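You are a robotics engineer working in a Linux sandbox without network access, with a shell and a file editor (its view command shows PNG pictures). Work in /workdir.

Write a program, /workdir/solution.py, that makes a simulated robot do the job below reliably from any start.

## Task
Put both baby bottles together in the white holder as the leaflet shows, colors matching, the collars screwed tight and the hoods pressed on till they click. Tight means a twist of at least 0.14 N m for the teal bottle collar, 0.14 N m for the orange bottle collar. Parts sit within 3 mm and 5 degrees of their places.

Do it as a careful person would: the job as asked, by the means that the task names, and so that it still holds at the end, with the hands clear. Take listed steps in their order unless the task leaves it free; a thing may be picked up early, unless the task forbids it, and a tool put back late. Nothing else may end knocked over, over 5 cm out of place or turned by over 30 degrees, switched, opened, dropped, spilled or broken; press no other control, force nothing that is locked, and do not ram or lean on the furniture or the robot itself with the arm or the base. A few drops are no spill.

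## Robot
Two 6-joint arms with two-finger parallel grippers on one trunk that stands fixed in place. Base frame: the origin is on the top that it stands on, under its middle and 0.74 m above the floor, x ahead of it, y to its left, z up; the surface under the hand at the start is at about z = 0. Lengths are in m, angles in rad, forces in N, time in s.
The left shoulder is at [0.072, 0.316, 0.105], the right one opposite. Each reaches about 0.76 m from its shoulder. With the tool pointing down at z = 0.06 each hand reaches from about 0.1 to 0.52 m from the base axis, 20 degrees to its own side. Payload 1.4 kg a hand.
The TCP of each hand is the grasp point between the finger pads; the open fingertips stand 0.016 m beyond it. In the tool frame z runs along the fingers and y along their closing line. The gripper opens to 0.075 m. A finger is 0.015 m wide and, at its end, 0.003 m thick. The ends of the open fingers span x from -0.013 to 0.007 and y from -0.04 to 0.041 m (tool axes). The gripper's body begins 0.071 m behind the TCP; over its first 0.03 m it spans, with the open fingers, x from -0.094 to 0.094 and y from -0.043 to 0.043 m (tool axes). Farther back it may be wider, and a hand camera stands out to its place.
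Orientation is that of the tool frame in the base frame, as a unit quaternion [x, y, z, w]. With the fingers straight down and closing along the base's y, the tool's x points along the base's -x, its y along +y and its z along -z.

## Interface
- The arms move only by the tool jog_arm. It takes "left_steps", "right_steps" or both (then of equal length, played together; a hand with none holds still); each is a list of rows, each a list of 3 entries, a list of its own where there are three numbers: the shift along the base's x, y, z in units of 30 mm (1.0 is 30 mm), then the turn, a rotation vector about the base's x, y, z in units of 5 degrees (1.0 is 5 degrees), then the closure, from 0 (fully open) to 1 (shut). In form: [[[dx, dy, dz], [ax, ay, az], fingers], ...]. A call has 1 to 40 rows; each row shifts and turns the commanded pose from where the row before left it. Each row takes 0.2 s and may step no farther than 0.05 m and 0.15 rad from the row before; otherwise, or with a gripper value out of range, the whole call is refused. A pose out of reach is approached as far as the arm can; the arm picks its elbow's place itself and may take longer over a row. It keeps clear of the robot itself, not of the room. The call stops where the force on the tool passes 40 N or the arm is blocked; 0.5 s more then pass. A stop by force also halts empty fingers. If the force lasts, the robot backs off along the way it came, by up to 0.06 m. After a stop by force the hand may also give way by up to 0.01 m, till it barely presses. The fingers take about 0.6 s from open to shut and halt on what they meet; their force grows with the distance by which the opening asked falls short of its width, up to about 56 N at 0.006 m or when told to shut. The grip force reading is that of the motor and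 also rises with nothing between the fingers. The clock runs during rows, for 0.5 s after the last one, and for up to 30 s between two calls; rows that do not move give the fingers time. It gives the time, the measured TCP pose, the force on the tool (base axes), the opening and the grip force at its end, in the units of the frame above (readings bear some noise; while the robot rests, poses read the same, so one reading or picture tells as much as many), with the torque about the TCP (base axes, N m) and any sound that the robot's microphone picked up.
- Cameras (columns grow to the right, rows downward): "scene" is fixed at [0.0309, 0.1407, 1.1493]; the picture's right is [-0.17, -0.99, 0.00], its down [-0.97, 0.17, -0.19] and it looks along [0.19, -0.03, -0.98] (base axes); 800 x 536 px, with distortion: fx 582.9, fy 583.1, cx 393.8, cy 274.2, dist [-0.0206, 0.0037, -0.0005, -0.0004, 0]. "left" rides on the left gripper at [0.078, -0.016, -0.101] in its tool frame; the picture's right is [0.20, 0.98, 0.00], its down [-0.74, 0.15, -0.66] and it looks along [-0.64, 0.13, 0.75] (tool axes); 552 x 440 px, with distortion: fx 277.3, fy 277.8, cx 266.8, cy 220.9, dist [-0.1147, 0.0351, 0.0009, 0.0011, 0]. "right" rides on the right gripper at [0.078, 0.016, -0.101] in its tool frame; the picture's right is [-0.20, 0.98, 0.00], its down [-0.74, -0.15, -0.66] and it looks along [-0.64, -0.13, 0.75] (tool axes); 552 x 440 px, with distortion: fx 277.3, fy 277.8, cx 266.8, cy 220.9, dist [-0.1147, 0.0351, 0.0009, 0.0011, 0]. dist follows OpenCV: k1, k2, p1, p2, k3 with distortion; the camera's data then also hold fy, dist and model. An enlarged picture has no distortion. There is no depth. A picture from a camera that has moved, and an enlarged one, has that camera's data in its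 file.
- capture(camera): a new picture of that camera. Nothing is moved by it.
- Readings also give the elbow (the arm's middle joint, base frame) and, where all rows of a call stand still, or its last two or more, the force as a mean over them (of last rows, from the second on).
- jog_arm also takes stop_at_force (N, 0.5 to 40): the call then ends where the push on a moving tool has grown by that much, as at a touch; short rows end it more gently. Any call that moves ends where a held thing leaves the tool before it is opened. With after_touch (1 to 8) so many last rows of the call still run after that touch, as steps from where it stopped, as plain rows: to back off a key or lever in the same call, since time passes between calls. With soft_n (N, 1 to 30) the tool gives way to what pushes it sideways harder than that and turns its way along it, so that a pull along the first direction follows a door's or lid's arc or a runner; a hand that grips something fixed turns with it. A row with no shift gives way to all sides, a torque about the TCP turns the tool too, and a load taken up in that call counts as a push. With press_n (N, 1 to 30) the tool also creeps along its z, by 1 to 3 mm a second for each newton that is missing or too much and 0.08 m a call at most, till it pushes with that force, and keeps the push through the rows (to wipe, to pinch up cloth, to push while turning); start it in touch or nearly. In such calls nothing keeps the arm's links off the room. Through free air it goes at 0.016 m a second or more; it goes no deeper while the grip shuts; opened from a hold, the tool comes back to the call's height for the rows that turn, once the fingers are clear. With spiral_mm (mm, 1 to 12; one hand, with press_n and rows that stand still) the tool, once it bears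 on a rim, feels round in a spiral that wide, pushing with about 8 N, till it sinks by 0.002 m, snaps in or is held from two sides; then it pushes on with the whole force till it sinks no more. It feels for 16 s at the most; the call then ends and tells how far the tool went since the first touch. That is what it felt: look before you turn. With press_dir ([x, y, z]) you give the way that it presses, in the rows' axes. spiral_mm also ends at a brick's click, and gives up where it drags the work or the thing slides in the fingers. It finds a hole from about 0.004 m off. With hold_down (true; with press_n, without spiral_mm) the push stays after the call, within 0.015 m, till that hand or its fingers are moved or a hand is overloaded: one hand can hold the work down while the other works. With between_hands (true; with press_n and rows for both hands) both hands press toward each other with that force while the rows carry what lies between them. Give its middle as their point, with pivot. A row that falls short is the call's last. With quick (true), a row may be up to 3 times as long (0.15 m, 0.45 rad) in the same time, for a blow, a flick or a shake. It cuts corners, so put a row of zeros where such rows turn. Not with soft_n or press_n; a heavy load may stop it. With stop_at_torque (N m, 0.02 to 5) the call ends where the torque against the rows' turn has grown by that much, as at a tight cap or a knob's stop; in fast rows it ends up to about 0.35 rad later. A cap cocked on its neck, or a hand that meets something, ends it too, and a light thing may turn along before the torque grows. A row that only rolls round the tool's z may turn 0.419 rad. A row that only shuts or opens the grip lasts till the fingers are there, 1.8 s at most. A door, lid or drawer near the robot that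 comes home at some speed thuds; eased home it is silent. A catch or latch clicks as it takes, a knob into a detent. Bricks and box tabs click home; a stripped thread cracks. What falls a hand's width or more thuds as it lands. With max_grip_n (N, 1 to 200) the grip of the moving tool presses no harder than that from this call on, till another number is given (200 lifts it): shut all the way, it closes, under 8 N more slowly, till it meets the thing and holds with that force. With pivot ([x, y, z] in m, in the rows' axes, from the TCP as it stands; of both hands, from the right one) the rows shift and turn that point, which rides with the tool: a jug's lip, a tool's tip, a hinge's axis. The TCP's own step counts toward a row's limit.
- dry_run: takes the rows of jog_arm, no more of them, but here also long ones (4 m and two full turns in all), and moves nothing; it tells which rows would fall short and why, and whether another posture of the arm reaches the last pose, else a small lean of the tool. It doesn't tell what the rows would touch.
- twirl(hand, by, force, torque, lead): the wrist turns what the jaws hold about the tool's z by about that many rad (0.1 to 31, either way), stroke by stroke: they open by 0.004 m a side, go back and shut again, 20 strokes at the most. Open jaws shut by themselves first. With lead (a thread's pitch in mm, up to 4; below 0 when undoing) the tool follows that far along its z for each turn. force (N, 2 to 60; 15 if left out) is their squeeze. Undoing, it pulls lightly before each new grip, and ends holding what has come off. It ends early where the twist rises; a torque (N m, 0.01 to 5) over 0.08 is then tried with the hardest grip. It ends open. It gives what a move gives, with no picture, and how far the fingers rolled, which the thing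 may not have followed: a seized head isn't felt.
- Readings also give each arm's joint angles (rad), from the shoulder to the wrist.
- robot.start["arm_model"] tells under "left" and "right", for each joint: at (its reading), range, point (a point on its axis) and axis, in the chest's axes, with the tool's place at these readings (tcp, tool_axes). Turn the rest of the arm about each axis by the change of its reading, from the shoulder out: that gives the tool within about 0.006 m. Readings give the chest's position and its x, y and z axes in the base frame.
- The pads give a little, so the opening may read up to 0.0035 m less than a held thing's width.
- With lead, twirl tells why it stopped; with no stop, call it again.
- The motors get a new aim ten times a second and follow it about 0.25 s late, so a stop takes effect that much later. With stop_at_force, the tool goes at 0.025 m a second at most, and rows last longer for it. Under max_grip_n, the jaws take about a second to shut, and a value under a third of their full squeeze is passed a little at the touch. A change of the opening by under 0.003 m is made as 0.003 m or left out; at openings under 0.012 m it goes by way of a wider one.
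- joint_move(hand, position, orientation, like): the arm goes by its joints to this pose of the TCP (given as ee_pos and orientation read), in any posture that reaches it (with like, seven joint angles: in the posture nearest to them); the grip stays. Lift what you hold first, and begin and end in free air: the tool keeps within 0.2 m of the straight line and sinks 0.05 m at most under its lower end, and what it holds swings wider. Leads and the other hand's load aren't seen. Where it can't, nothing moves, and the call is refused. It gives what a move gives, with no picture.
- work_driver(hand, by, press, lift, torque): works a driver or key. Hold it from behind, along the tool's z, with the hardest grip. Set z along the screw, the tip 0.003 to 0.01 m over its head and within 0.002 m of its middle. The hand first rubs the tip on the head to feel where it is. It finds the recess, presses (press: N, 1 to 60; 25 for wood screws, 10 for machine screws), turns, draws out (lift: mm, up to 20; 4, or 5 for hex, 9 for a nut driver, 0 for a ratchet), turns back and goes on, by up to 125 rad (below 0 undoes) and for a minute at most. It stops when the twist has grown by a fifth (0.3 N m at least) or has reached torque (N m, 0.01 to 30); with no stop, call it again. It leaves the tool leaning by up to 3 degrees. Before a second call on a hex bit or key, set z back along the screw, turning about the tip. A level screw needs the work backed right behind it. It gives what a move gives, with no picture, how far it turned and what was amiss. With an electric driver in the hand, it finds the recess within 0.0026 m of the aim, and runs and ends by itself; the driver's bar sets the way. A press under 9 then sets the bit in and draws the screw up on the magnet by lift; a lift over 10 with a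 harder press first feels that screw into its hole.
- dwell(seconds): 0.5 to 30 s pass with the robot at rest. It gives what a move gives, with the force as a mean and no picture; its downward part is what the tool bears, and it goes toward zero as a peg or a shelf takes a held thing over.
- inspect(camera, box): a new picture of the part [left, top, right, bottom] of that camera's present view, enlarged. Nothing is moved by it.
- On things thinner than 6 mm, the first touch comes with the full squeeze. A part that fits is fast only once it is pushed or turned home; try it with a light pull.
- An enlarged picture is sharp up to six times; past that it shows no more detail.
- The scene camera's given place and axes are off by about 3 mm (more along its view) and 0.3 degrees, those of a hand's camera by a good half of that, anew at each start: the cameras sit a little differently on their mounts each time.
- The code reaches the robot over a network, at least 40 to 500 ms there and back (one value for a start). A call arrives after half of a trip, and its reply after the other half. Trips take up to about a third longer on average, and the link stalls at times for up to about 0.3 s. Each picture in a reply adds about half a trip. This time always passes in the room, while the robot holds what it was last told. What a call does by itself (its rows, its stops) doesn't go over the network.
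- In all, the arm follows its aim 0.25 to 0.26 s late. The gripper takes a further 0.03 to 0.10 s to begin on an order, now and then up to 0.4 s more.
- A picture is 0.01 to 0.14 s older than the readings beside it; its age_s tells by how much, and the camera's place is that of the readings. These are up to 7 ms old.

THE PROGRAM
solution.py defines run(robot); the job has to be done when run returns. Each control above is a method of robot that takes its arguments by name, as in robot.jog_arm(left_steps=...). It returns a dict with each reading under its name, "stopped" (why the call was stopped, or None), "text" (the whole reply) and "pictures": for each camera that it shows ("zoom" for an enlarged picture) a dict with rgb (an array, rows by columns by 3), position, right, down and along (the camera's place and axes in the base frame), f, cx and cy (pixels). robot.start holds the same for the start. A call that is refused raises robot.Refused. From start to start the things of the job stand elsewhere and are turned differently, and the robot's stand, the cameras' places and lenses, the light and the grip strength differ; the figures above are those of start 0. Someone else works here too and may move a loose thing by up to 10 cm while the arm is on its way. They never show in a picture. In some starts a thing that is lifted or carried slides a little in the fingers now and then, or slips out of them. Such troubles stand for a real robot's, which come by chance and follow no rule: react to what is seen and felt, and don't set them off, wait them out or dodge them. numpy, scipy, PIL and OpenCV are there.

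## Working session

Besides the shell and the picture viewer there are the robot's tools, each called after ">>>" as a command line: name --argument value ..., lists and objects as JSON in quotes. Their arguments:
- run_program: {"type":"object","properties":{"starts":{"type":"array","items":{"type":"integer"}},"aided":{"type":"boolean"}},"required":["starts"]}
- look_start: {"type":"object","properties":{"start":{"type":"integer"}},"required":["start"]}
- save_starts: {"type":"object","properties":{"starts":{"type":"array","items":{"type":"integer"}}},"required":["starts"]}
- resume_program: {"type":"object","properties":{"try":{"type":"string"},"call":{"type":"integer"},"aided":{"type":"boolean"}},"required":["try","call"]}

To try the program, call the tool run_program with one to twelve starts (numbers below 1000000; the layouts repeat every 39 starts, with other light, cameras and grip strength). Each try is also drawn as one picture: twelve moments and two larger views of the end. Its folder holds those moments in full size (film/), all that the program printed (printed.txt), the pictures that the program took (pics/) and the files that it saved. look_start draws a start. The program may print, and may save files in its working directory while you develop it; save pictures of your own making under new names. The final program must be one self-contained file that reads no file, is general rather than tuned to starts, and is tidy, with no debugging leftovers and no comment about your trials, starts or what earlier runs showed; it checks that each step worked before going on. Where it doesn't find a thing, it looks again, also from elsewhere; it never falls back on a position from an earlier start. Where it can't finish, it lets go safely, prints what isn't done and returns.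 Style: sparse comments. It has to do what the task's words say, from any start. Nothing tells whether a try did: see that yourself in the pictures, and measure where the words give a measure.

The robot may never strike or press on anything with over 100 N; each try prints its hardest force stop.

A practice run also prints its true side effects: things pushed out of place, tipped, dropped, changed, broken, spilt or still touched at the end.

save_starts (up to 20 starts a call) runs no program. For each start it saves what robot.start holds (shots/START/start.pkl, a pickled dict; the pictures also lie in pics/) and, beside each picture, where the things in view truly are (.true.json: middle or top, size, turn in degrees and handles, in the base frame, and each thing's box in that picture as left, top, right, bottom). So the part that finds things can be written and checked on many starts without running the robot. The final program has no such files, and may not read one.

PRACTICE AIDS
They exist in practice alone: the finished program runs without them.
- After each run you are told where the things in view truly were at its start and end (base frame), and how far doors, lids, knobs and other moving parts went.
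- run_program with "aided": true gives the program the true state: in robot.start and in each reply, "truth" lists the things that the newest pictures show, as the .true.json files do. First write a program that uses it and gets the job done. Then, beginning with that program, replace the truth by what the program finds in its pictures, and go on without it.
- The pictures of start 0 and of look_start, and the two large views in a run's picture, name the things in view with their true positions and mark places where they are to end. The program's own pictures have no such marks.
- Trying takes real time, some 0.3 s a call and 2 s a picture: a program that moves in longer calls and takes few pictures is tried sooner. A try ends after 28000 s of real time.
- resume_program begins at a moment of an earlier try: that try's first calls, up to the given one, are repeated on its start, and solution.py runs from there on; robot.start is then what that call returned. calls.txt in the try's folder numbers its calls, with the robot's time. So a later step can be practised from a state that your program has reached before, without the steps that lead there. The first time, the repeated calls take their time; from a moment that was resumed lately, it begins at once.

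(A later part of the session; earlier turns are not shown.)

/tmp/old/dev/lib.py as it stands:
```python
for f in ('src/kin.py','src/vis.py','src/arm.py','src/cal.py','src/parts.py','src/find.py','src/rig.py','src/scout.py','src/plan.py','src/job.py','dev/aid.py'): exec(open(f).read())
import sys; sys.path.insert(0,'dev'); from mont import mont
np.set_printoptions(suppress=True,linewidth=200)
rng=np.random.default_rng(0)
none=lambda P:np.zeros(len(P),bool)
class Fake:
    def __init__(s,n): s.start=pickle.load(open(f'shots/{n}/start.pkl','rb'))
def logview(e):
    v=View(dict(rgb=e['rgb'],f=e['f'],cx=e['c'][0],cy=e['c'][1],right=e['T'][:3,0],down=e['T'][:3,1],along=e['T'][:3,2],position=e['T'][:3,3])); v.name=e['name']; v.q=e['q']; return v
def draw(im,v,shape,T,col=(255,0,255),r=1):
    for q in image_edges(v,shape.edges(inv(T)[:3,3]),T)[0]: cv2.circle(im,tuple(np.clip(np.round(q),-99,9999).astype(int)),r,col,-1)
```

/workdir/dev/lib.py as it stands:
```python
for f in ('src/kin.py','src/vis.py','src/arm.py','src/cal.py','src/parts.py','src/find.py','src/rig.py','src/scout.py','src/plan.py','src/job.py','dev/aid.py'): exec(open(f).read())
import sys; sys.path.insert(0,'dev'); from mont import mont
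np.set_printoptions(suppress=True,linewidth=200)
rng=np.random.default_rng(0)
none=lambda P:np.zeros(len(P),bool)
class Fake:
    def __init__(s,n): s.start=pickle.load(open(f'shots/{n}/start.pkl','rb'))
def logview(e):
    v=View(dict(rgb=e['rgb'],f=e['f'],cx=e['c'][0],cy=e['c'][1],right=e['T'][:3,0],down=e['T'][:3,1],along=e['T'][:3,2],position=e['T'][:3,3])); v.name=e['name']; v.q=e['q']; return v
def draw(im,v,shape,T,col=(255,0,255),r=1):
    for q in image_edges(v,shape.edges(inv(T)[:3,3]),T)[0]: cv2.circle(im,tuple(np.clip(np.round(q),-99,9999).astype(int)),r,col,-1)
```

View /tmp/m.png

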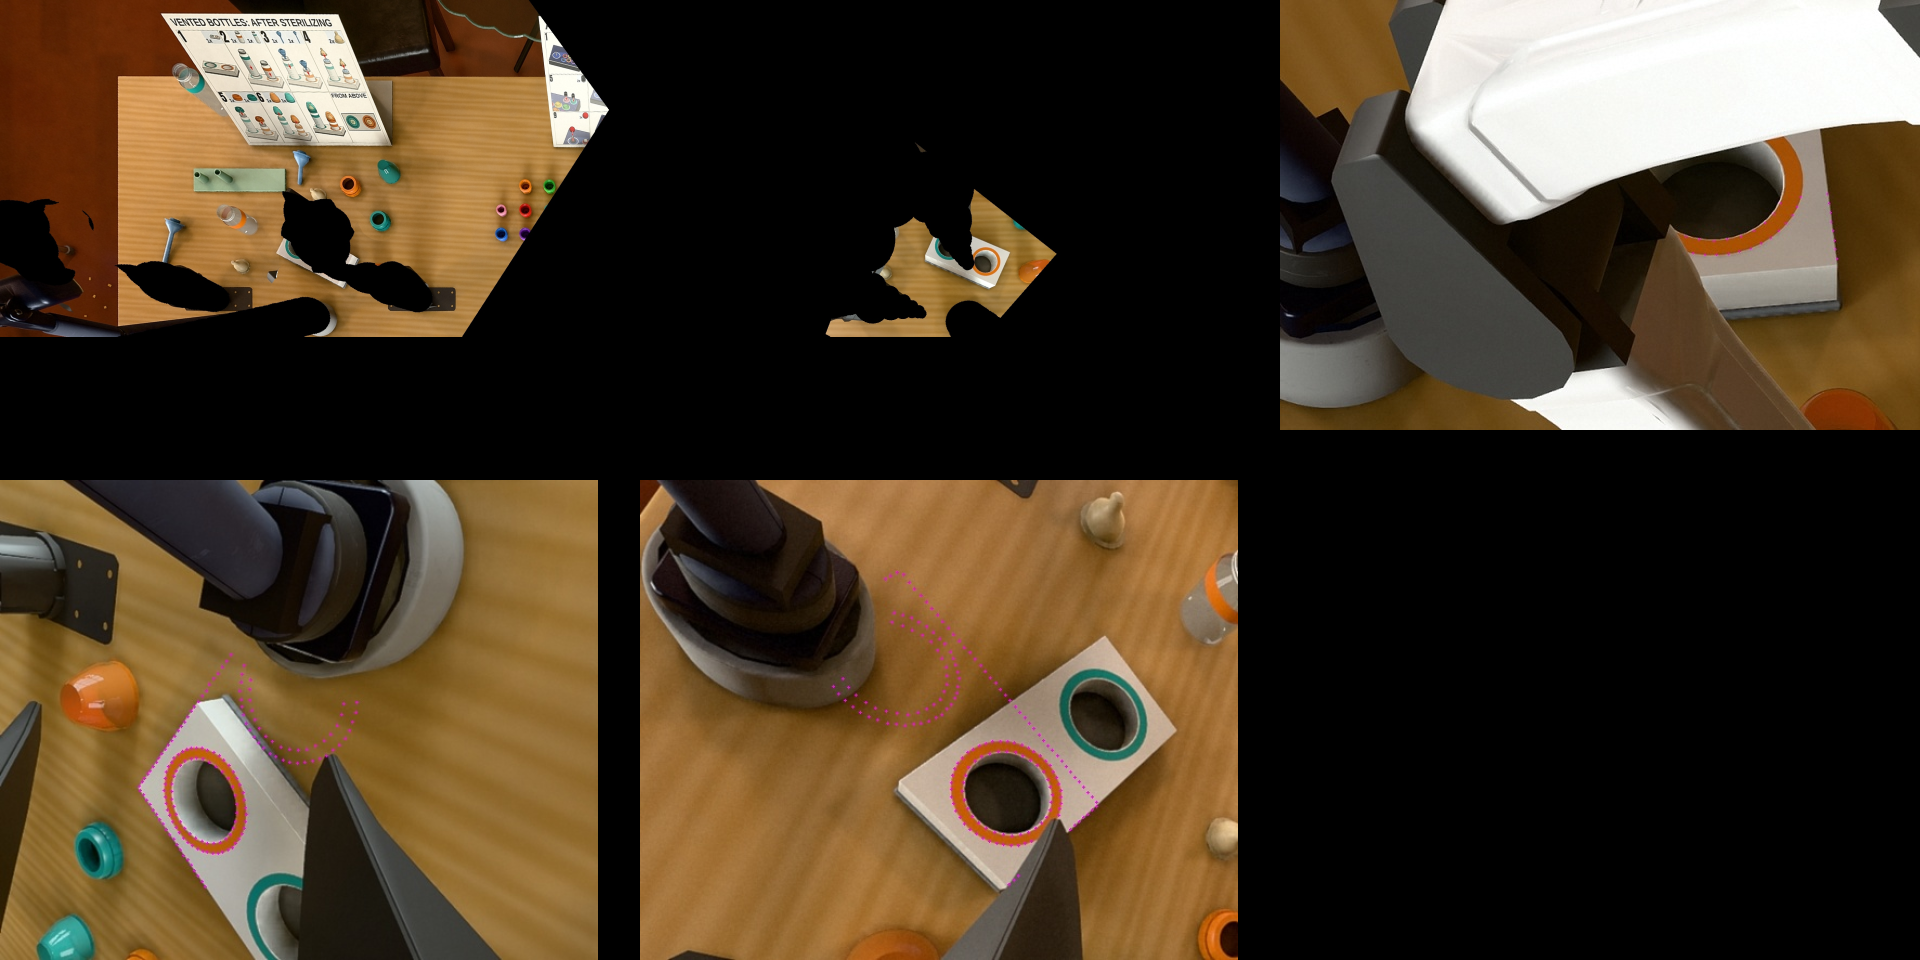

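```bash
cd /workdir && ./tr 033_start106 '.' 210 | head -150
```

```text
   2    2 survey
   5    9  overview
  10   10   read chart1 4s s0.82 others 12 missing: ['short bottle', 'short vent', 'teat', 'orange collar', 'orange hood', 'tall bottle', 'tall vent', 'teat', 'teal collar', 'teal hood'] guess: []
  17   22   read chart2 2s s0.82 l0.61 others 15 missing: ['short bottle', 'short vent', 'teat', 'orange collar', 'orange hood', 'tall bottle', 'tall vent', 'teat', 'teal collar', 'teal hood'] guess: []
  24   36   read chart3 2s s0.82 l0.61 others 15 missing: ['short bottle', 'short vent', 'teat', 'orange collar', 'orange hood', 'tall bottle', 'tall vent', 'teat', 'teal collar', 'teal hood'] guess: []
  26   45  peer (300,110,0)
  30   52   read chart4 1s s0.82 l0.61 others 15 missing: ['short bottle', 'short vent', 'teat', 'orange collar', 'orange hood', 'tall bottle', 'tall vent', 'teat', 'teal collar', 'teal hood'] guess: []
  30   52  peer (80,-110,0)
  34   63   read chart5 2s s0.82 l0.61 others 15 missing: ['short bottle', 'short vent', 'teat', 'orange collar', 'orange hood', 'tall bottle', 'tall vent', 'teat', 'teal collar', 'teal hood'] guess: []
  34   63  peer (80,-330,0)
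  34   63  peer (300,-110,0)
  37   70   read chart6 1s s0.82 l0.61 others 15 missing: ['short bottle', 'short vent', 'teat', 'orange collar', 'orange hood', 'tall bottle', 'tall vent', 'teat', 'teal collar', 'teal hood'] guess: []
  37   70  peer (80,110,0)
  41   81   read chart7 1s s0.82 l0.61 others 15 missing: ['short bottle', 'short vent', 'teat', 'orange collar', 'orange hood', 'tall bottle', 'tall vent', 'teat', 'teal collar', 'teal hood'] guess: []
  41   81  peer (520,110,0)
  45   88   read chart8 2s s0.82 l0.61 others 15 missing: ['short bottle', 'short vent', 'teat', 'orange collar', 'orange hood', 'tall bottle', 'tall vent', 'teat', 'teal collar', 'teal hood'] guess: []
  45   88  peer (80,330,0)
  48   96   read chart9 1s s0.82 l0.61 others 15 missing: ['short bottle', 'short vent', 'teat', 'orange collar', 'orange hood', 'tall bottle', 'tall vent', 'teat', 'teal collar', 'teal hood'] guess: []
  48   96  peer (520,-110,0)
  52  109   read chart10 1s s0.82 l0.61 others 15 missing: ['short bottle', 'short vent', 'teat', 'orange collar', 'orange hood', 'tall bottle', 'tall vent', 'teat', 'teal collar', 'teal hood'] guess: []
  52  109  peer (80,550,0)
  56  122   read chart11 2s s0.82 l0.61 others 15 missing: ['short bottle', 'short vent', 'teat', 'orange collar', 'orange hood', 'tall bottle', 'tall vent', 'teat', 'teal collar', 'teal hood'] guess: []
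  56  122  peer (520,-550,0)
  60  135   read chart12 1s s0.82 l0.61 others 15 missing: ['short bottle', 'short vent', 'teat', 'orange collar', 'orange hood', 'tall bottle', 'tall vent', 'teat', 'teal collar', 'teal hood'] guess: []
  60  135  peer (300,-330,0)
  63  146   read chart13 1s s0.82 l0.61 others 15 missing: ['short bottle', 'short vent', 'teat', 'orange collar', 'orange hood', 'tall bottle', 'tall vent', 'teat', 'teal collar', 'teal hood'] guess: []
  63  146  peer (520,-330,0)
  66  157   read chart14 1s s0.82 l0.61 others 15 missing: ['short bottle', 'short vent', 'teat', 'orange collar', 'orange hood', 'tall bottle', 'tall vent', 'teat', 'teal collar', 'teal hood'] guess: []
  66  157  peer (520,330,0)
  70  167   read chart15 2s s0.82 l0.61 others 11 missing: ['short bottle', 'short vent', 'teat', 'orange collar', 'orange hood', 'tall bottle', 'tall vent', 'teat', 'teal collar', 'teal hood'] guess: []
  70  167  peer (300,330,0)
  74  173   read chart16 2s s0.82 l0.61 others 11 missing: ['short bottle', 'short vent', 'teat', 'orange collar', 'orange hood', 'tall bottle', 'tall vent', 'teat', 'teal collar', 'teal hood'] guess: []
  74  173  peer (300,550,0)
  77  178   read chart17 1s s0.82 l0.61 others 11 missing: ['short bottle', 'short vent', 'teat', 'orange collar', 'orange hood', 'tall bottle', 'tall vent', 'teat', 'teal collar', 'teal hood'] guess: []
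  77  178  peer (520,550,0)
  80  183   read chart18 0s s0.82 l0.61 others 11 missing: ['short bottle', 'short vent', 'teat', 'orange collar', 'orange hood', 'tall bottle', 'tall vent', 'teat', 'teal collar', 'teal hood'] guess: []
  80  183 >>> Trouble: the holder is not to be seen
  82  185 survey
  83  189  overview
  89  190   read chart19 2s s0.82 l0.61 others 9 missing: ['short bottle', 'short vent', 'teat', 'orange collar', 'orange hood', 'tall bottle', 'tall vent', 'teat', 'teal collar', 'teal hood'] guess: []
  96  200   read chart20 2s s0.82 l0.61 others 10 missing: ['short bottle', 'short vent', 'teat', 'orange collar', 'orange hood', 'tall bottle', 'tall vent', 'teat', 'teal collar', 'teal hood'] guess: []
 103  215   read chart21 2s s0.82 l0.61 others 10 missing: ['short bottle', 'short vent', 'teat', 'orange collar', 'orange hood', 'tall bottle', 'tall vent', 'teat', 'teal collar', 'teal hood'] guess: []
 105  224  peer (300,110,0)
 109  230   read chart22 2s s0.82 l0.61 h0.78 others 10 missing: ['short bottle', 'short vent', 'teat', 'orange collar', 'orange hood', 'tall bottle', 'tall vent', 'teat', 'teal collar', 'teal hood'] guess: []
 110  230  holder v41 s Y  q0.98/0.44 s4 (286,78) err(-4,3)
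 110  230  calibrate L
 113  236   holder v42 l Y  q1.00/0.94 s6 (289,77) err(-1,2)
 116  246   holder v43 l Y  q1.00/1.00 s7 (292,75) err(2,-0)
 119  254   holder v44 l Y  q0.99/0.75 s1 (293,75) err(3,0)
 122  261   holder v45 l Y  q0.96/0.86 s2 (293,75) err(3,0)
 125  268   holder v46 l Y  q1.00/0.96 s3 (293,75) err(3,0)
 128  276   holder v47 l Y  q1.00/1.00 s12 (293,75) err(3,0)
 128  276   -> Y
 129  283  calibrate R
 132  288   holder v48 r Y  q1.00/1.00 s1 (291,75) err(1,0)
 135  293   holder v49 r Y  q1.00/0.99 s4 (290,74) err(-0,-1)
 138  302   holder v50 r Y  q1.00/0.98 s3 (289,74) err(-1,-1)
 141  306   holder v51 r Y  q1.00/1.00 s3 (289,74) err(-1,-1)
 144  310   holder v52 r Y  q0.88/1.00 s3 (289,74) err(-1,-1)
 147  317   holder v53 r Y  q0.99/1.00 s3 (289,74) err(-1,-1)
 147  317   -> Y
 150  325  holder v54 s Y  q1.00/0.39 s0 (289,74) err(-1,-1)
 150  325  overview
 161  333   read chart23 14s h1.00 s0.82 others 8 missing: ['orange hood', 'teat', 'teal hood'] guess: []
 161  333    + short bottle (101,120,45) t0 err(-0,-0,0) T0
 161  333    + short vent (186,270,13) t79 err(0,-1,0) T79
 161  333    + teat (486,354,19) t0 err(2,1,-0) T0
 161  333    + orange collar (247,-330,10) t0 err(-2,-2,0) T0
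 161  333    + tall bottle (596,352,70) t0 err(1,-2,0) T0
 161  333    + tall vent (335,242,14) t83 err(2,2,-3) T80
 161  333    + teal collar (238,-202,10) t0 err(-1,-0,-0) T0
 168  359   read chart24 3s h1.00 s0.82 l0.57 others 8 missing: ['orange hood', 'teat', 'teal hood'] guess: ['teat(519,-149)', 'teat(195,385)']
 170  368  peer (195,385,-0)
 174  375   read chart25 1s h1.00 s0.82 l0.57 others 8 missing: ['orange hood', 'teal hood'] guess: ['teat(174,217)']
 174  375    + teat (196,386,19) t0 err(1,-0,-0) T0
 174  375  peer (300,110,0)
 177  384   read chart26 1s h1.00 s0.82 l0.57 others 8 missing: ['orange hood'] guess: []
 177  384    + teal hood (428,62,23) t0 err(-1,-3,-1) T0
 177  384  peer (80,-330,0)
 181  395   read chart27 1s h1.00 s0.82 l0.57 others 8 missing: ['orange hood'] guess: []
 181  395  peer (80,-110,0)
 185  402   read chart28 1s h1.00 s0.82 l0.57 others 8 missing: ['orange hood'] guess: ['orange hood(127,-61)']
 186  402   see orange hood v71 r N  q0.46/0.85 q0.64/0.83 (127,-61,24) t0 err(-2,-2,-0) T0
 186  402  peer (127,-61,-0)
 190  407   read chart29 1s h1.00 s0.82 l0.57 others 8 missing: ['orange hood'] guess: ['orange hood(126,-62)']
 191  407   see orange hood v73 r N  q0.36/0.88 q0.37/0.91 (126,-62,24) t0 err(-3,-3,-0) T0
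 191  407  peer (300,-110,0)
 194  412   read chart30 1s h1.00 s0.82 l0.57 others 8 missing: [] guess: []
 194  412    + orange hood (127,-59,24) t0 err(-2,0,0) T0
 194  412 plan short bottle _
 194  412  -> 1.31 R 0.35 None w0.056
 194  412 take R short bottle 0.35
 198  423  see short bottle v75 r Y  q0.78/1.00 q0.78/1.00 (100,119,43) t0 err(-1,-1,-2) T0
 204  429  lower Y (-0.3,-0.6,-0.7) [1. 1. 1.]
 205  431  shut 53.4
 208  434  see short bottle v77 r Y  q0.66/0.90 q0.65/0.90 (101,119,106) t0 err(0,-0,-3) T0 in(0.5,-0.1,1.8) -20
 208  434 place R short bottle orange-stack
 211  439  see short bottle v78 r Y  q0.67/0.91 q0.67/0.91 (289,22,97) t0 err(0,-2,-1) T0 in(0.5,-0.2,1.6) -20
 212  439  holder v79 r Y  q1.00/0.52 s5 (290,73) err(0,-2)
 216  442  see short bottle v80 r Y  q0.70/0.91 q0.70/0.91 (290,22,85) t0 err(-1,-2,-0) T1 in(0.4,-0.2,1.5) -20
 217  442  holder v81 r Y  q1.00/0.50 s1 (290,73) err(-0,-2)
 224  449  lower Y (0.6,0.0,-1.3) [2. 4. 1.]
 226  451 sits R short bottle orange-stack
 228  452  see short bottle v82 r Y  q0.65/0.75 q0.65/0.76 (289,21,51) t0 err(-1,-2,0) T0
 228  452  -> Y
 228  452 plan tall bottle _
 228  452  -> 0.97 L 0.70 None w0.056
 228  452 take L tall bottle 0.70
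 233  462  see tall bottle v83 l Y  q0.76/0.67 q0.78/0.67 (596,350,59) t1 err(1,-4,-11) T0
 238  467  lower Y (-0.1,-0.0,1.4) [6. 1. 2.]
 242  473  shut 53.7
 245  476  see tall bottle v85 l Y  q0.80/0.84 q0.80/0.84 (595,349,122) t1 err(4,-4,-10) T0 in(-0.6,0.2,3.1) -39
 245  476 place L tall bottle teal-stack
 249  484  see tall bottle v86 l Y  q0.70/0.85 q0.70/0.85 (293,125,122) t1 err(-0,-4,-0) T1 in(-0.9,0.2,3.2) -39
 250  484  holder v87 l Y  q0.99/0.28 s1 (289,73) err(-1,-2)
 254  488  see tall bottle v88 l Y  q0.71/0.84 q0.72/0.85 (290,125,111) t0 err(1,-4,1) T1 in(-1.1,0.3,3.3) -39
 255  488  holder v89 l Y  q0.99/0.31 s1 (289,73) err(-1,-2)
 259  491  lower N (1.7,-2.0,23.5) [-2.  2. -3.]
 262  493  see tall bottle v90 l Y  q0.76/0.80 q0.76/0.80 (284,132,107) t7 err(2,-3,0) T9 in(-1.6,0.4,3.6) -45
 263  493  holder v91 l Y  q0.99/0.27 s1 (290,73) err(-0,-2)
 270  500  lower Y (0.1,-0.9,0.4) [2. 0. 4.]
 272  503 sits L tall bottle teal-stack
 274  504  see tall bottle v92 l Y  q0.67/0.66 q0.67/0.66 (289,127,76) t0 err(0,-1,-0) T0
 274  504  -> Y
 274  504 plan short vent _
 274  504  -> 0.30 L -1.40 (186,24,4) w0.01
 274  504 plan tall vent _
 274  504  -> 0.51 L 2.09 (163,-6,5) w0.01
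 274  504 take L tall vent 2.09
 278  514  see tall vent v93 l Y  q0.95/0.77 (335,241,16) t82 err(2,1,-1) T80
 283  518  lower Y (-0.9,-0.0,-0.1) [-0. -0.  1.]
 284  520  shut 8.8
 287  523  see tall vent v95 l Y  q0.96/0.68 (336,240,72) t81 err(1,-0,-0) T80 in(-1.2,0.3,9.3) -119
 287  523 set_down L tall vent (163,-6,5)
 291  532  see tall vent v96 l Y  q0.91/0.66 (200,-64,43) t83 err(-0,-1,-4) T82 in(-1.4,0.2,9.3) -118
 295  536  lower Y (0.3,-0.2,-0.2) [1. 0. 1.]
 297  538 plan short vent _
 297  538  -> 0.30 L -1.40 (177,95,4) w0.01
 297  538 plan tall vent _
 297  538  -> 1.26 R 1.22 None w0.042
 297  538 take R tall vent 1.22
 302  553  see tall vent v97 r Y  q0.96/0.77 (189,-66,14) t83 err(-3,-0,1) T83
 305  555  see tall vent v98 r Y  q0.97/0.78 (189,-66,14) t84 err(-3,-0,1) T83
 311  560  lower Y (-1.3,0.4,-1.8) [ 0. -1.  2.]
 315  565  shut 38.8
 318  568  see tall vent v100 r Y  q0.93/0.60 (189,-66,62) t83 err(-3,-0,-0) T83 in(-1.3,-0.1,4.8) -70
 318  568 place R tall vent teal-stack
 322  577  see tall vent v101 r Y  q0.76/0.63 q0.80/0.62 (290,124,233) t1 err(-0,-2,-0) T0 in(-1.6,-0.1,5.4) -70
 322  577  see teal-stack v101 r None  q0.00/0.00 q0.00/0.00 (289,127,76) t0 err(0,-1,0) T0
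 323  577  holder v102 r None  q0.00/0.00 s1 (290,73) err(-0,-2)
```

```bash
cd /workdir && ./tr 033_start106 '.' 210 | sed -n '151,215p'; python - <<'E'
import cv2,numpy as np
R='runs/033_start106/v/'
ims=[cv2.imread(R+n) for n in ('chart3.jpg','chart4.jpg','chart22.jpg','chart7.jpg')]
def f(i,w=950,h=500):
    k=min(w/i.shape[1],h/i.shape[0]); j=cv2.resize(i,None,fx=k,fy=k,interpolation=cv2.INTER_AREA); o=np.zeros((h,w,3),np.uint8); o[:j.shape[0],:j.shape[1]]=j; return o
a=[f(i) for i in ims]
cv2.imwrite('/tmp/m.png',np.vstack([np.hstack(a[:2]),np.hstack(a[2:])]))
E
```

```text
 324  577  holder v103 s None  q0.00/0.00 s1 (290,73) err(-0,-2)
 328  582  see tall vent v104 r Y  q0.85/0.37 q0.95/0.38 (289,128,121) t1 err(-0,-2,-0) T1 in(-1.9,-0.2,6.0) -71
 328  582  see teal-stack v104 r Y  q0.64/0.50 q0.64/0.50 (288,127,76) t0 err(-1,-1,0) T0
 334  586  lower Y (0.1,-0.4,1.0) [-0.  0.  1.]
 336  589 sits R tall vent teal-stack
 338  590  see teal-stack v105 r Y  q0.73/0.29 q0.76/0.29 (290,127,76) t0 err(1,-1,0) T0
 338  590  see tall vent v105 r Y  q0.76/0.28 q0.72/0.35 (293,128,87) t0 err(3,-1,-0) T0
 338  590  -> Y
 338  590 plan short vent _
 338  590  -> 0.30 L -1.40 (193,87,4) w0.01
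 338  590 take L short vent -1.40
 343  605  see short vent v106 l Y  q0.98/1.00 (185,270,14) t78 err(-1,-1,1) T79
 349  610  lower Y (0.6,-0.3,1.1) [2. 0. 2.]
 351  613  shut 8.8
 354  616  see short vent v108 l Y  q0.92/0.72 (185,269,71) t78 err(-1,-1,1) T79 in(-0.7,0.2,8.6) 80
 354  616 set_down L short vent (193,87,4)
 358  624  see short vent v109 l Y  q0.92/0.72 (153,108,44) t79 err(0,0,-1) T79 in(-0.9,0.3,8.8) 80
 362  627  lower Y (0.7,1.3,-1.3) [ 1. -3. -0.]
 364  630 plan short vent _
 364  630  -> 1.18 R 1.22 None w0.042
 364  630 take R short vent 1.22
 369  644 >>> Trouble: the arm does not get there
 371  646 survey
 374  654  holder v110 s Y  q1.00/0.20 s0 (290,74) err(-0,-1)
 375  654 plan short vent _
 375  654  -> 1.18 R 1.22 None w0.042
 375  654 take R short vent 1.22
 379  663 >>> Trouble: the arm does not get there
 381  665 survey
 384  673  holder v112 s Y  q1.00/0.23 s0 (290,74) err(-0,-1)
 385  673 plan short vent _
 385  673  -> 1.18 R 1.22 None w0.042
 385  673 take R short vent 1.22
 389  683 >>> Trouble: the arm does not get there
 391  685 survey
 394  692  holder v114 s Y  q1.00/0.21 s0 (290,74) err(-0,-1)
 395  692 plan short vent _
 395  692  -> 1.18 R 1.22 None w0.042
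 395  692 take R short vent 1.22
 399  702 >>> Trouble: the arm does not get there
 401  704 survey
 404  712  holder v116 s Y  q1.00/0.20 s0 (290,74) err(-0,-1)
 405  712 plan short vent _
 405  712  -> 1.18 R 1.22 None w0.042
 405  712 take R short vent 1.22
 409  721 >>> Trouble: the arm does not get there
 411  723 survey
 414  730  holder v118 s Y  q1.00/0.21 s0 (290,74) err(-0,-1)
 415  730 plan short vent _
 415  730  -> 1.18 R 1.22 None w0.042
 415  730 take R short vent 1.22
 419  740 >>> Trouble: the arm does not get there
 421  742 survey
 424  749  holder v120 s Y  q1.00/0.20 s0 (290,74) err(-0,-1)
 425  749 plan short vent _
 425  749  -> 1.18 R 1.22 None w0.042
 425  749 take R short vent 1.22
 429  759 >>> Trouble: the arm does not get there
 431  761 survey
 434  768  holder v122 s Y  q1.00/0.21 s0 (290,74) err(-0,-1)
 435  768 plan short vent _
 435  768  -> 1.18 R 1.22 None w0.042
 435  768 take R short vent 1.22
 439  778 >>> Trouble: the arm does not get there
 442  787 >>> Not done: the short vent is not on the orange side; the teat is not on the orange side; the orange collar is not on the orange side; the orange hood is not on the orange side; the teat is not on t
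```

View /tmp/m.png

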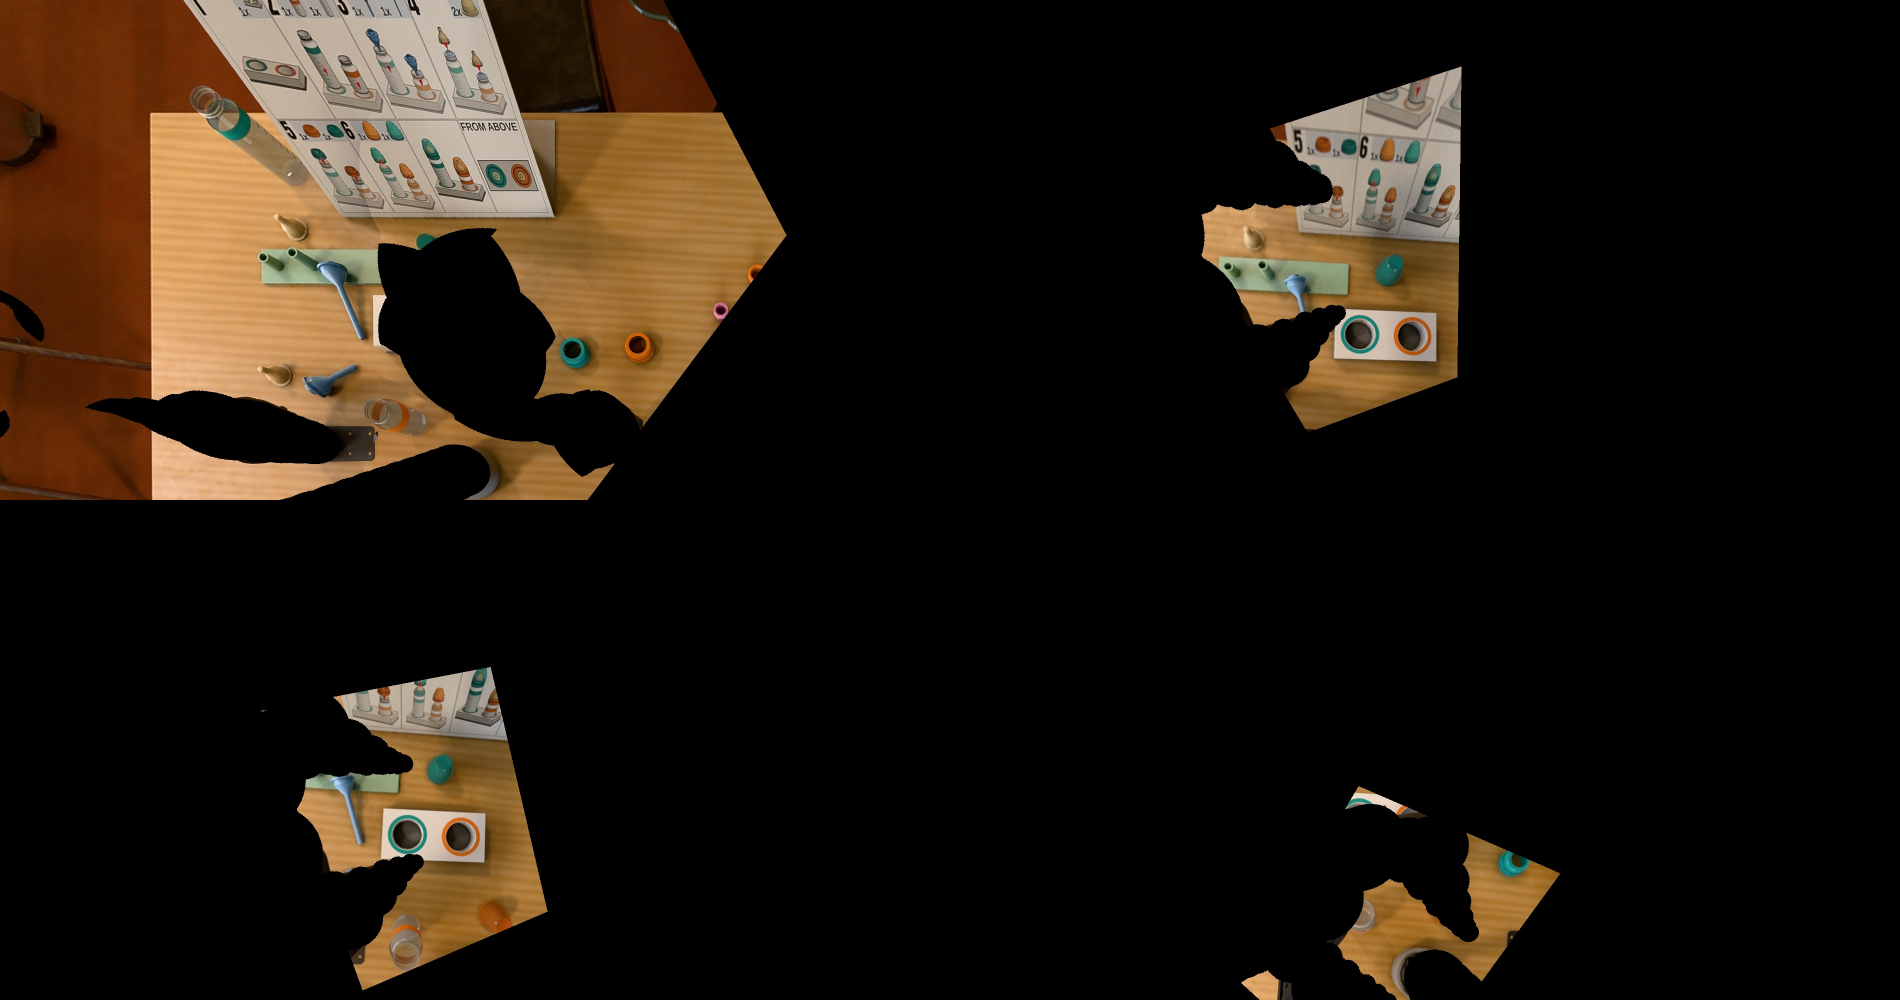

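```bash
cd /workdir && sed -n '364,370p' runs/033_start106/calls.txt | cut -c1-400; cat dev/ld.py; cat res
```

```text
364 629.7 s jog_arm
365 635.1 s jog_arm
366 635.8 s jog_arm
367 642.2 s jog_arm
368 643.0 s jog_arm
369 643.8 s jog_arm
370 644.9 s jog_arm
exec(open('dev/lib.py').read())
import io,zlib
def load(run,call):
    class L(pickle.Unpickler):
        def persistent_load(s,i): return None if i in('robot','none') else globals()[i]
    job=L(io.BytesIO(zlib.decompress(open(f'runs/{run}/v/state{call}.bin','rb').read()))).load()
    ref=Job(Fake(0))
    for a,b in [(job,ref)]+list(zip(job.parts,ref.parts))+list(zip(job.stacks,ref.stacks)):
        for k,v in b.__dict__.items():
            if k not in a.__dict__ or k=='holds': a.__dict__[k]=v
    return job
#!/bin/sh
# res RUNFOLDER CALL [extra files]: build a solution that goes on from that state
cd /workdir; d=$1; c=$2; shift; shift
python -c "import base64;print('\nSTATE = (%r, $c)' % base64.b64encode(open('runs/$d/v/state$c.bin','rb').read()))" > dev/_state.py
./mk "$@" dev/log.py dev/_state.py
```

```bash
cd /workdir && cat dev/lib.py | head -50; cat dev/td8.py; ls runs/033_start106/pics | tail -5; ls runs/033_start106/v/*.bin | head -30 | xargs -n1 basename | tr '\n' ' '; cat runs/033_start106/printed.txt | head
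```

```text
for f in ('src/kin.py','src/vis.py','src/arm.py','src/cal.py','src/parts.py','src/find.py','src/rig.py','src/scout.py','src/plan.py','src/job.py','dev/aid.py'): exec(open(f).read())
import sys; sys.path.insert(0,'dev'); from mont import mont
np.set_printoptions(suppress=True,linewidth=200)
rng=np.random.default_rng(0)
none=lambda P:np.zeros(len(P),bool)
class Fake:
    def __init__(s,n): s.start=pickle.load(open(f'shots/{n}/start.pkl','rb'))
def logview(e):
    v=View(dict(rgb=e['rgb'],f=e['f'],cx=e['c'][0],cy=e['c'][1],right=e['T'][:3,0],down=e['T'][:3,1],along=e['T'][:3,2],position=e['T'][:3,3])); v.name=e['name']; v.q=e['q']; return v
def draw(im,v,shape,T,col=(255,0,255),r=1):
    for q in image_edges(v,shape.edges(inv(T)[:3,3]),T)[0]: cv2.circle(im,tuple(np.clip(np.round(q),-99,9999).astype(int)),r,col,-1)
exec(open('dev/td.py').read().split("if __name__")[0])
NAMES={'tall bottle':'tall baby bottle','short bottle':'short baby bottle','tall vent':'long vent tube','short vent':'short vent tube','teat':'wide teat'}
tname=lambda p:NAMES.get(p.name) or p.name.replace(' ',' bottle ')
def report(job,c,th):
    s=' '.join('%s%.2f'%(k[0],v) for k,v in job.shares.items())+' pegs%d cl%d'%(len(job.pegs),len(job.others))
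    def err(name,T,h):
        mid=carry(T,[0,0,h/2]); o=min([o for o in th if o['name']==name],key=lambda o:np.linalg.norm(o['centre']-mid))
        return 1000*np.linalg.norm(o['centre']-mid),abs(min(o['tilt'],180-o['tilt'])-np.degrees(np.arccos(abs(T[2,2]).clip(0,1)))) if T[2,2]>-.9 else 180
    for p in job.parts:
        nm=p.name[0]+p.kind[:2]
        if p.T is None:
            vis=min(c.known[tuple(np.clip(c.project(carry(truthT(o),p.outline())).astype(int),0,[1899,999]).T[::-1])].mean() for o in th if o['name']==tname(p))
            g=[err(tname(p),x.T,p.shape.height) for x in job.guesses if x.name==p.name]
            s+=' %s:%s'%(nm,'MISS' if vis>.85 else 'hid')+''.join('?(%.0f,%.0f)'%e for e in g)
        else:
            d,a=err(tname(p),p.T,p.shape.height)
            if d>18 or a>15: s+=' %s!BAD(%.0f,%.0f)'%(nm,d,a)
    return s
if __name__=='__main__':
  for n in map(int,sys.argv[1:]):
    t0=time.time(); job,c=chart(n); job.calibrated=True; job.read(c,True); print(n,report(job,c,truth_of(n)),'%.0fs'%(time.time()-t0),flush=True)
    for b in job.others:
        P=carry(b.T,np.array([[x,y,0] for x,y in((-1,-1),(-1,1),(1,1),(1,-1))])*b.half); cv2.polylines(c.rgb,[c.project(P*[1,1,0]).astype(np.int32)],True,(255,0,255),2)
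    for p in job.parts:
        if p.T is not None: draw(c.rgb,c,p.shape,inv(c.T)@p.T,(0,255,255))
    cv2.imwrite('/tmp/d%d.png'%n,cv2.resize(c.rgb[150:,50:1850],None,fx=.5,fy=.5,interpolation=cv2.INTER_AREA)[...,::-1])
470_zoom.png
480_zoom.json
480_zoom.png
481_zoom.json
481_zoom.png
state194.bin state2.bin state228.bin state274.bin state297.bin state338.bin state364.bin state371.bin state375.bin state381.bin state385.bin state391.bin state395.bin state401.bin state405.bin state411.bin state415.bin state421.bin state425.bin state431.bin state435.bin state82.bin Trouble: the holder is not to be seen
Trouble: the arm does not get there
Trouble: the arm does not get there
Trouble: the arm does not get there
Trouble: the arm does not get there
Trouble: the arm does not get there
Trouble: the arm does not get there
Trouble: the arm does not get there
Trouble: the arm does not get there
Not done: the short vent is not on the orange side; the teat is not on the orange side; the orange collar is not on the orange side; the orange hood is not on the orange side; the teat is not on the teal side; the teal collar is not on the teal side; the teal hood is not on the teal side
```

```bash
cd /workdir && cat src/vis.py
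```

```text
TINT = np.array([[-.7, .7, .2], [-.75, .45, .45], [.7, 0, -.7], [-.65, 0, .75], [0, .3, .95], [-.4, .2, .9], [0, 0, 0]])
GREEN, TEAL, ORANGE, BLUE, WHITE, CREAM, SHADE = range(7)


def twist(x):
    return pose(rot(x[3:]), x[:3])


def untwist(T):
    return np.r_[T[:3, 3], rotvec(T[:3, :3])]


def carry(T, P):
    return np.asarray(P) @ T[:3, :3].T + T[:3, 3]


class View:
    """An undistorted picture with its camera."""
    EITHER, HUE = np.float32([0, 0.13, 0.13, 0.13, 0, 0.3, 1]), 0.8

    def __init__(self, pic):
        self.rgb, self.f, self.c = pic['rgb'], pic['f'], np.array([pic['cx'], pic['cy']])
        self.h, self.w = self.rgb.shape[:2]
        self.k = pic.get('dist')
        if self.k is not None:
            K = lambda fy: np.array([[self.f, 0, self.c[0]], [0, fy, self.c[1]], [0, 0, 1]])
            self.rgb = cv2.undistort(self.rgb, K(pic['fy']), np.asarray(self.k, float), None, K(self.f))
        u, _, vt = np.linalg.svd(np.stack([pic['right'], pic['down'], pic['along']], 1))
        self.T = pose(u @ vt, pic['position'])
        self.blurs = {}

    def logs(self, sigma):
        """The logarithm of the blurred picture; the last few are kept."""
        image = self.blurs.pop(sigma, None)
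        if image is None:
            self.blurs = dict(list(self.blurs.items())[-2:])
            image = self.rgb.astype(np.float32)
            cv2.GaussianBlur(image, (0, 0), sigma, image)
            image += 12
            cv2.log(image, image)
        self.blurs[sigma] = image
        return image

    def contrast(self, d, tint):
        """How strongly colour steps d (..., 3) speak for an edge of the tint; any sharp step counts a little."""
        either = np.maximum(self.EITHER[tint] * np.linalg.norm(d, axis=-1), (tint == CREAM) * self.HUE * np.abs(d[..., 0] - d[..., 2]))
        return np.maximum(np.sum(d * TINT[tint].astype(np.float32), -1), either - 0.03)

    def edginess(self, uv, n, tint, blur):
        step = sample(self.logs(blur), uv - 1.3 * blur * n) - sample(self.logs(blur), uv + 1.3 * blur * n)
        r = np.clip(self.contrast(step, tint), 0, None) * self.inside(uv)
        return r / (r + 0.15)

    def pixel(self, C):
        return self.f * C[..., :2] / np.maximum(C[..., 2:], 1e-3) + self.c

    def distort(self, uv):
        r2 = np.minimum(np.sum((uv - self.c) ** 2, -1, keepdims=True) / self.f ** 2, 2)
        return uv if self.k is None else self.c + (uv - self.c) * (1 + self.k[0] * r2 + self.k[1] * r2 ** 2)

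    def project(self, P):
        return self.pixel(carry(inv(self.T), P))

    def inside(self, uv, edge=2):
        return (uv[..., 0] > edge) & (uv[..., 0] < self.w - 1 - edge) & (uv[..., 1] > edge) & (uv[..., 1] < self.h - 1 - edge)

    def at_height(self, uv, z):
        d = np.concatenate([(np.asarray(uv, float) - self.c) / self.f, np.ones(np.shape(uv)[:-1] + (1,))], -1) @ self.T[:3, :3].T
        return self.T[:3, 3] + d * ((z - self.T[2, 3]) / d[..., 2:])


def sample(image, uv):
    uv = uv.astype(np.float32)
    return cv2.remap(image, uv[..., 0], uv[..., 1], cv2.INTER_LINEAR, borderMode=cv2.BORDER_REPLICATE)


def circle_edge(r, z, tint, sign=1, n=48, centre=(0, 0)):
    """Edge samples: point, tangent, direction away from the tinted side, tint."""
    a = (np.arange(n) + 0.5) * 2 * np.pi / n
    out = np.stack([np.cos(a), np.sin(a), 0 * a], 1)
    return np.c_[r * out + [centre[0], centre[1], z], np.cross(UP, out), sign * out, np.full(n, tint)]


def line_edge(a, b, out, tint, n):
    a, b = np.asarray(a, float), np.asarray(b, float)
    t = ((np.arange(n) + 0.5) / n)[:, None]
    return np.c_[a + (b - a) * t, np.tile(np.r_[unit(b - a), out, tint], (n, 1))]


class Holder:
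    HALF, TOP, HOLE, RING, BORE = (0.0996, 0.0476), 0.032, 0.052, 0.0377, 0.0305

    def edges(self, eye):
        (a, b), z = self.HALF, self.TOP
        E = []
        for x, tint in ((-self.HOLE, TEAL), (self.HOLE, ORANGE)):
            E += [circle_edge(self.RING, z, tint, 1, 48, (x, 0)), circle_edge(self.BORE, z, tint, -1, 32, (x, 0))]
        for s in (-1, 1):
            if s * eye[1] < b:
                E.append(line_edge([-a, s * b, z], [a, s * b, z], [0, s, 0], WHITE, 40))
            if s * eye[0] < a:
                E.append(line_edge([s * a, -b, z], [s * a, b, z], [s, 0, 0], WHITE, 20))
        return np.vstack(E)

    def hides(self, eye, P, reach, grow):
        """Whether the points lie below the top and behind or inside the block."""
        d = P - eye
        ta, tb = (np.array([[-self.HALF[0], -self.HALF[1], 0], [*self.HALF, self.TOP + grow]])[:, None] - eye) / (d + 1e-12)
        return np.minimum(ta, tb).max(1) < np.minimum(np.maximum(ta, tb).min(1), reach)


class Lathe:
    """A solid of revolution; profile, rings (r, z, tint, side of the tint) and the creases seen from close by in mm."""

    def __init__(self, profile, tint, rings=(), creases=()):
        P = np.array(profile, float) / 1000
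        self.P = np.vstack([[0, P[0, 1]], P, [0, P[-1, 1]]])
        self.step = np.diff(self.P, axis=0)
        self.normal = unit(self.step[:, ::-1] * [1, -1])
        self.tint = np.broadcast_to(tint, len(self.step))
        self.rings, self.radius, self.height = rings, P[:, 0].max(), P[-1, 1]
        self.close = [(r, z, SHADE, 0) for r, z in creases] + [ring for ring in rings if ring[3]]

    def hides(self, eye, P, reach=1.0, grow=0.0):
        """Whether the rays from the eye to P, times reach, pass through the solid."""
        d = (P - eye)[:, None]
        keep = self.step[:, 1] > 0
        (r, z), (dr, dz) = self.P[:-1][keep].T, self.step[keep].T
        rise = np.where(np.abs(d[..., 2]) < 1e-9, 1e-9, d[..., 2])
        ta, tb = (z - eye[2]) / rise, (z + dz - eye[2]) / rise
        lo, hi = np.maximum(np.minimum(ta, tb), 0), np.minimum(np.maximum(ta, tb), np.reshape(reach, (-1, 1)))
        r0, r1 = r + grow + dr / dz * (eye[2] - z), dr / dz * rise
        a, b, c = np.sum(d[..., :2] ** 2, -1) - r1 ** 2, d[..., :2] @ eye[:2] - r0 * r1, eye[:2] @ eye[:2] - r0 ** 2
        mid = np.clip(-b / np.where(np.abs(a) < 1e-12, 1e-12, a), lo, hi)
        least = np.minimum.reduce([(a * t + 2 * b) * t + c for t in (lo, hi, mid)])
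        return ((least < 0) & (lo < hi)).any(1)

    def edges(self, eye):
        E, rho, phi = [], np.hypot(*eye[:2]) + 1e-9, np.arctan2(eye[1], eye[0])
        facing = lambda C, n: n[0] * np.sum((eye - C[:, :3]) * C[:, 6:9], 1) + n[1] * (eye[2] - C[:, 2]) > 0
        for i in range(1, len(self.step)):
            (r, z), na, nb = self.P[i], self.normal[i - 1], self.normal[i]
            if na[0] * nb[1] - na[1] * nb[0] > 0:
                C = circle_edge(r, z, min(self.tint[i - 1:i + 1]), 1, int(r / 0.0005) + 8)
                C = C[facing(C, na) != facing(C, nb)]
                C[:, 6:9] = unit(C[:, 6:9] * (na + nb)[0] + UP * (na + nb)[1])
                E.append(C)
            if nb[0] > 0 and abs(cos := (r - nb[1] * (eye[2] - z) / nb[0]) / rho) < 1:
                for a in (phi - np.arccos(cos), phi + np.arccos(cos)):
                    spun = lambda p: [p[0] * np.cos(a), p[0] * np.sin(a), p[1]]
                    n = int(np.linalg.norm(self.step[i]) / 0.003) + 1
                    E.append(line_edge(spun(self.P[i]), spun(self.P[i + 1]), spun(nb), self.tint[i], n))
        E = np.vstack(E)
        ray = unit(E[:, :3] - eye)
        out = unit(np.cross(ray, E[:, 3:6]))
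        out *= np.sign(np.sum(out * E[:, 6:9], 1))[:, None]
        E = [E[~self.hides(eye, E[:, :3] + 0.0004 * out, 3.0)]]
        for r, z, tint, side in self.close if np.linalg.norm(eye) < 0.35 else self.rings:
            C = circle_edge(r / 1000, z / 1000, tint, -1, int(r * (2 if tint != SHADE else 1)) + 8)
            if side:
                C = C[np.sum(C[:, 6:9] * unit(C[:, :3] - eye), 1) > 0.2]
                C[:, 6:9] = -side * UP
            E.append(C[~self.hides(eye, C[:, :3] + 0.0015 * unit(eye - C[:, :3]))])
        return np.vstack(E)


def image_edges(view, E, T):
    """Pixel, outward normal and camera point of edge samples E of a body at T in the camera frame."""
    C = carry(T, E[:, :3])
    uv = view.pixel(C)
    t = unit(view.pixel(C + 1e-4 * E[:, 3:6] @ T[:3, :3].T) - uv)
    n = np.stack([t[:, 1], -t[:, 0]], 1)
    away = view.pixel(C + 1e-4 * E[:, 6:9] @ T[:3, :3].T) - uv
    return uv, n * np.where(np.sum(n * away, 1) < 0, -1, 1)[:, None], C


def responses(view, uv, n, tint, step, half):
    """Edge strength along each normal at offsets -half..half steps."""
    sigma = 1 if step < 1.5 else 2 ** round(np.log2(step * 0.6))
    s = np.arange(-half - 4, half + 5) * step
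    t = np.stack([-n[:, 1], n[:, 0]], 1) * 1.5 * step
    line = uv[:, None] + n[:, None] * s[None, :, None]
    col = sum(np.exp(sample(view.logs(sigma), line + k * t[:, None])) for k in (-1, 0, 1)) / 3
    d = 2 * (col[:, 3:-5] - col[:, 5:-3]) / (col[:, :-8] + col[:, 8:])
    return view.contrast(d, tint[:, None]) * view.inside(line[:, 4:-4])


def find_edges(view, uv, n, tint, step, half):
    """Offset in pixels of the likeliest edge on each normal, and its weight."""
    r = responses(view, uv, n, tint, step, half)
    k = np.arange(-half, half + 1)
    peak = np.zeros_like(r, bool)
    peak[:, 1:-1] = (r[:, 1:-1] >= r[:, :-2]) & (r[:, 1:-1] > r[:, 2:])
    strength = np.clip(r, 0, None) ** 2
    strength = strength / (strength + 0.12 ** 2)
    i = np.clip(np.argmax(peak * strength * np.exp(-(k / half) ** 2), 1), 1, 2 * half - 1)
    rows = np.arange(len(r))
    lo, mid, hi = r[rows, i - 1], r[rows, i], r[rows, i + 1]
    shift = np.clip(0.5 * (lo - hi) / np.minimum(lo - 2 * mid + hi, -1e-6), -0.5, 0.5)
    return (k[i] + shift) * step, peak[rows, i] * strength[rows, i]


def edge_jacobian(view, C, n, T):
    """Change of the normal offsets with a small twist of the body in its own frame."""
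    g = np.c_[n, -np.sum(n * C[:, :2], 1) / C[:, 2]] * (view.f / C[:, 2:]) @ T[:3, :3]
    return np.c_[g, np.cross(carry(inv(T), C), g)]


def search(view, E, T, cov, rng, keep=3):
    """The poses near T, within its covariance, whose outline best follows the picture's edges."""
    E = E[::len(E) // 130 + 1]
    uv, n, C = image_edges(view, E, T)
    val, vec = np.linalg.eigh(cov)
    root = vec * np.sqrt(np.clip(val, 0, None))
    _, reach, axes = np.linalg.svd(edge_jacobian(view, C, n, T) @ root / np.sqrt(len(E)), full_matrices=False)
    blur = float(np.clip(2 ** np.round(np.log2(reach[0] / 3 + 1e-3)), 1, 8))
    active = reach > blur / 2
    Z = rng.normal(0, 1.3, (1500, 6)) * active
    for _ in range(3):
        X = Z @ axes @ root.T
        P = view.pixel(carry(T, E[:, :3] @ np.swapaxes(rot(X[:, 3:]), 1, 2) + X[:, None, :3]))
        score = view.edginess(P, n, E[:, 9].astype(int), blur).mean(1) - 0.002 * np.sum(Z ** 2, 1)
        best = []
        for _ in range(keep):
            best.append(np.argmax(score))
            score[np.linalg.norm((Z - Z[best[-1]]) * reach, axis=1) < 2 * blur] -= 1
        Z = np.repeat(Z[best], 150, 0)
        Z += rng.normal(0, 1, Z.shape) * np.minimum(blur / (reach + 1e-6), 0.7) * (np.arange(len(Z)) % 150 > 0)[:, None]
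        blur = max(blur / 2, 1.0)
    return X[best]


class Fit:
    """Pose of a shape in the camera frame from a prior (T, cov), with what the picture alone says about it."""

    def __init__(self, view, shape, T, cov, hidden, rng):
        self.view, self.shape, self.prior, self.cov, self.hidden = view, shape, T, cov + np.eye(6) * 1e-10, hidden
        self.T, self.quality, self.seen, self.surprise = T, 0.0, 0.0, 0.0
        E, share = self.visible(T)
        if len(E) >= 15:
            tries = [self.refine(x) for x in search(view, E, T, cov, rng)]
            self.T, self.quality, self.seen, self.surprise, self.info = max(tries, key=lambda t: t[1] * t[2] - 0.002 * t[3])

    def visible(self, T):
        E = self.shape.edges(inv(T)[:3, 3])
        C = carry(T, E[:, :3])
        good = self.view.inside(self.view.pixel(C), 4) & (C[:, 2] > 0.02) & ~self.hidden(carry(self.view.T, C))
        return E[good], good.mean()

    def refine(self, x):
        stiff = np.linalg.inv(self.cov)
        for i, step in enumerate((2, 2, 1.4, 1, 1)):
            T = self.prior @ twist(x)
            if i in (0, 2):
                E, share = self.visible(T)
            if len(E) < 15:
                return T, 0.0, share, 0.0, np.zeros((6, 6))
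            uv, n, C = image_edges(self.view, E, T)
            d, w = find_edges(self.view, uv, n, E[:, 9].astype(int), step, 4)
            J, dx = edge_jacobian(self.view, C, n, T), np.zeros(6)
            for scale in (2, 1.4, 1, 1):
                weight = w / (1 + ((d - J @ dx) / (1.3 * step * scale)) ** 2) ** 2
                info = J.T @ (J * weight[:, None]) / 1.5
                dx = np.linalg.solve(info + stiff, J.T @ (weight * d) / 1.5 - stiff @ x)
            x = untwist(twist(x) @ twist(dx))
        quality = np.mean(np.minimum(2 * w, 1) * (np.abs(d - J @ dx) < 1.5))
        return self.prior @ twist(x), quality, share, x @ stiff @ x, info

    def tempered(self, prior, noise):
        """Log evidence, pose and covariance under another prior, allowing for errors of that covariance in what the picture says."""
        damp = np.linalg.inv(np.eye(6) + self.info @ noise)
        pull, info = damp @ (np.linalg.inv(self.cov) + self.info) @ untwist(inv(self.prior) @ self.T), damp @ self.info
        cov = np.linalg.solve(np.eye(6) + prior @ info, prior)
        evidence = (pull @ cov @ pull - np.linalg.slogdet(np.eye(6) + prior @ info)[1]) / 2
        return evidence, self.prior @ twist(cov @ pull), (cov + cov.T) / 2
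```

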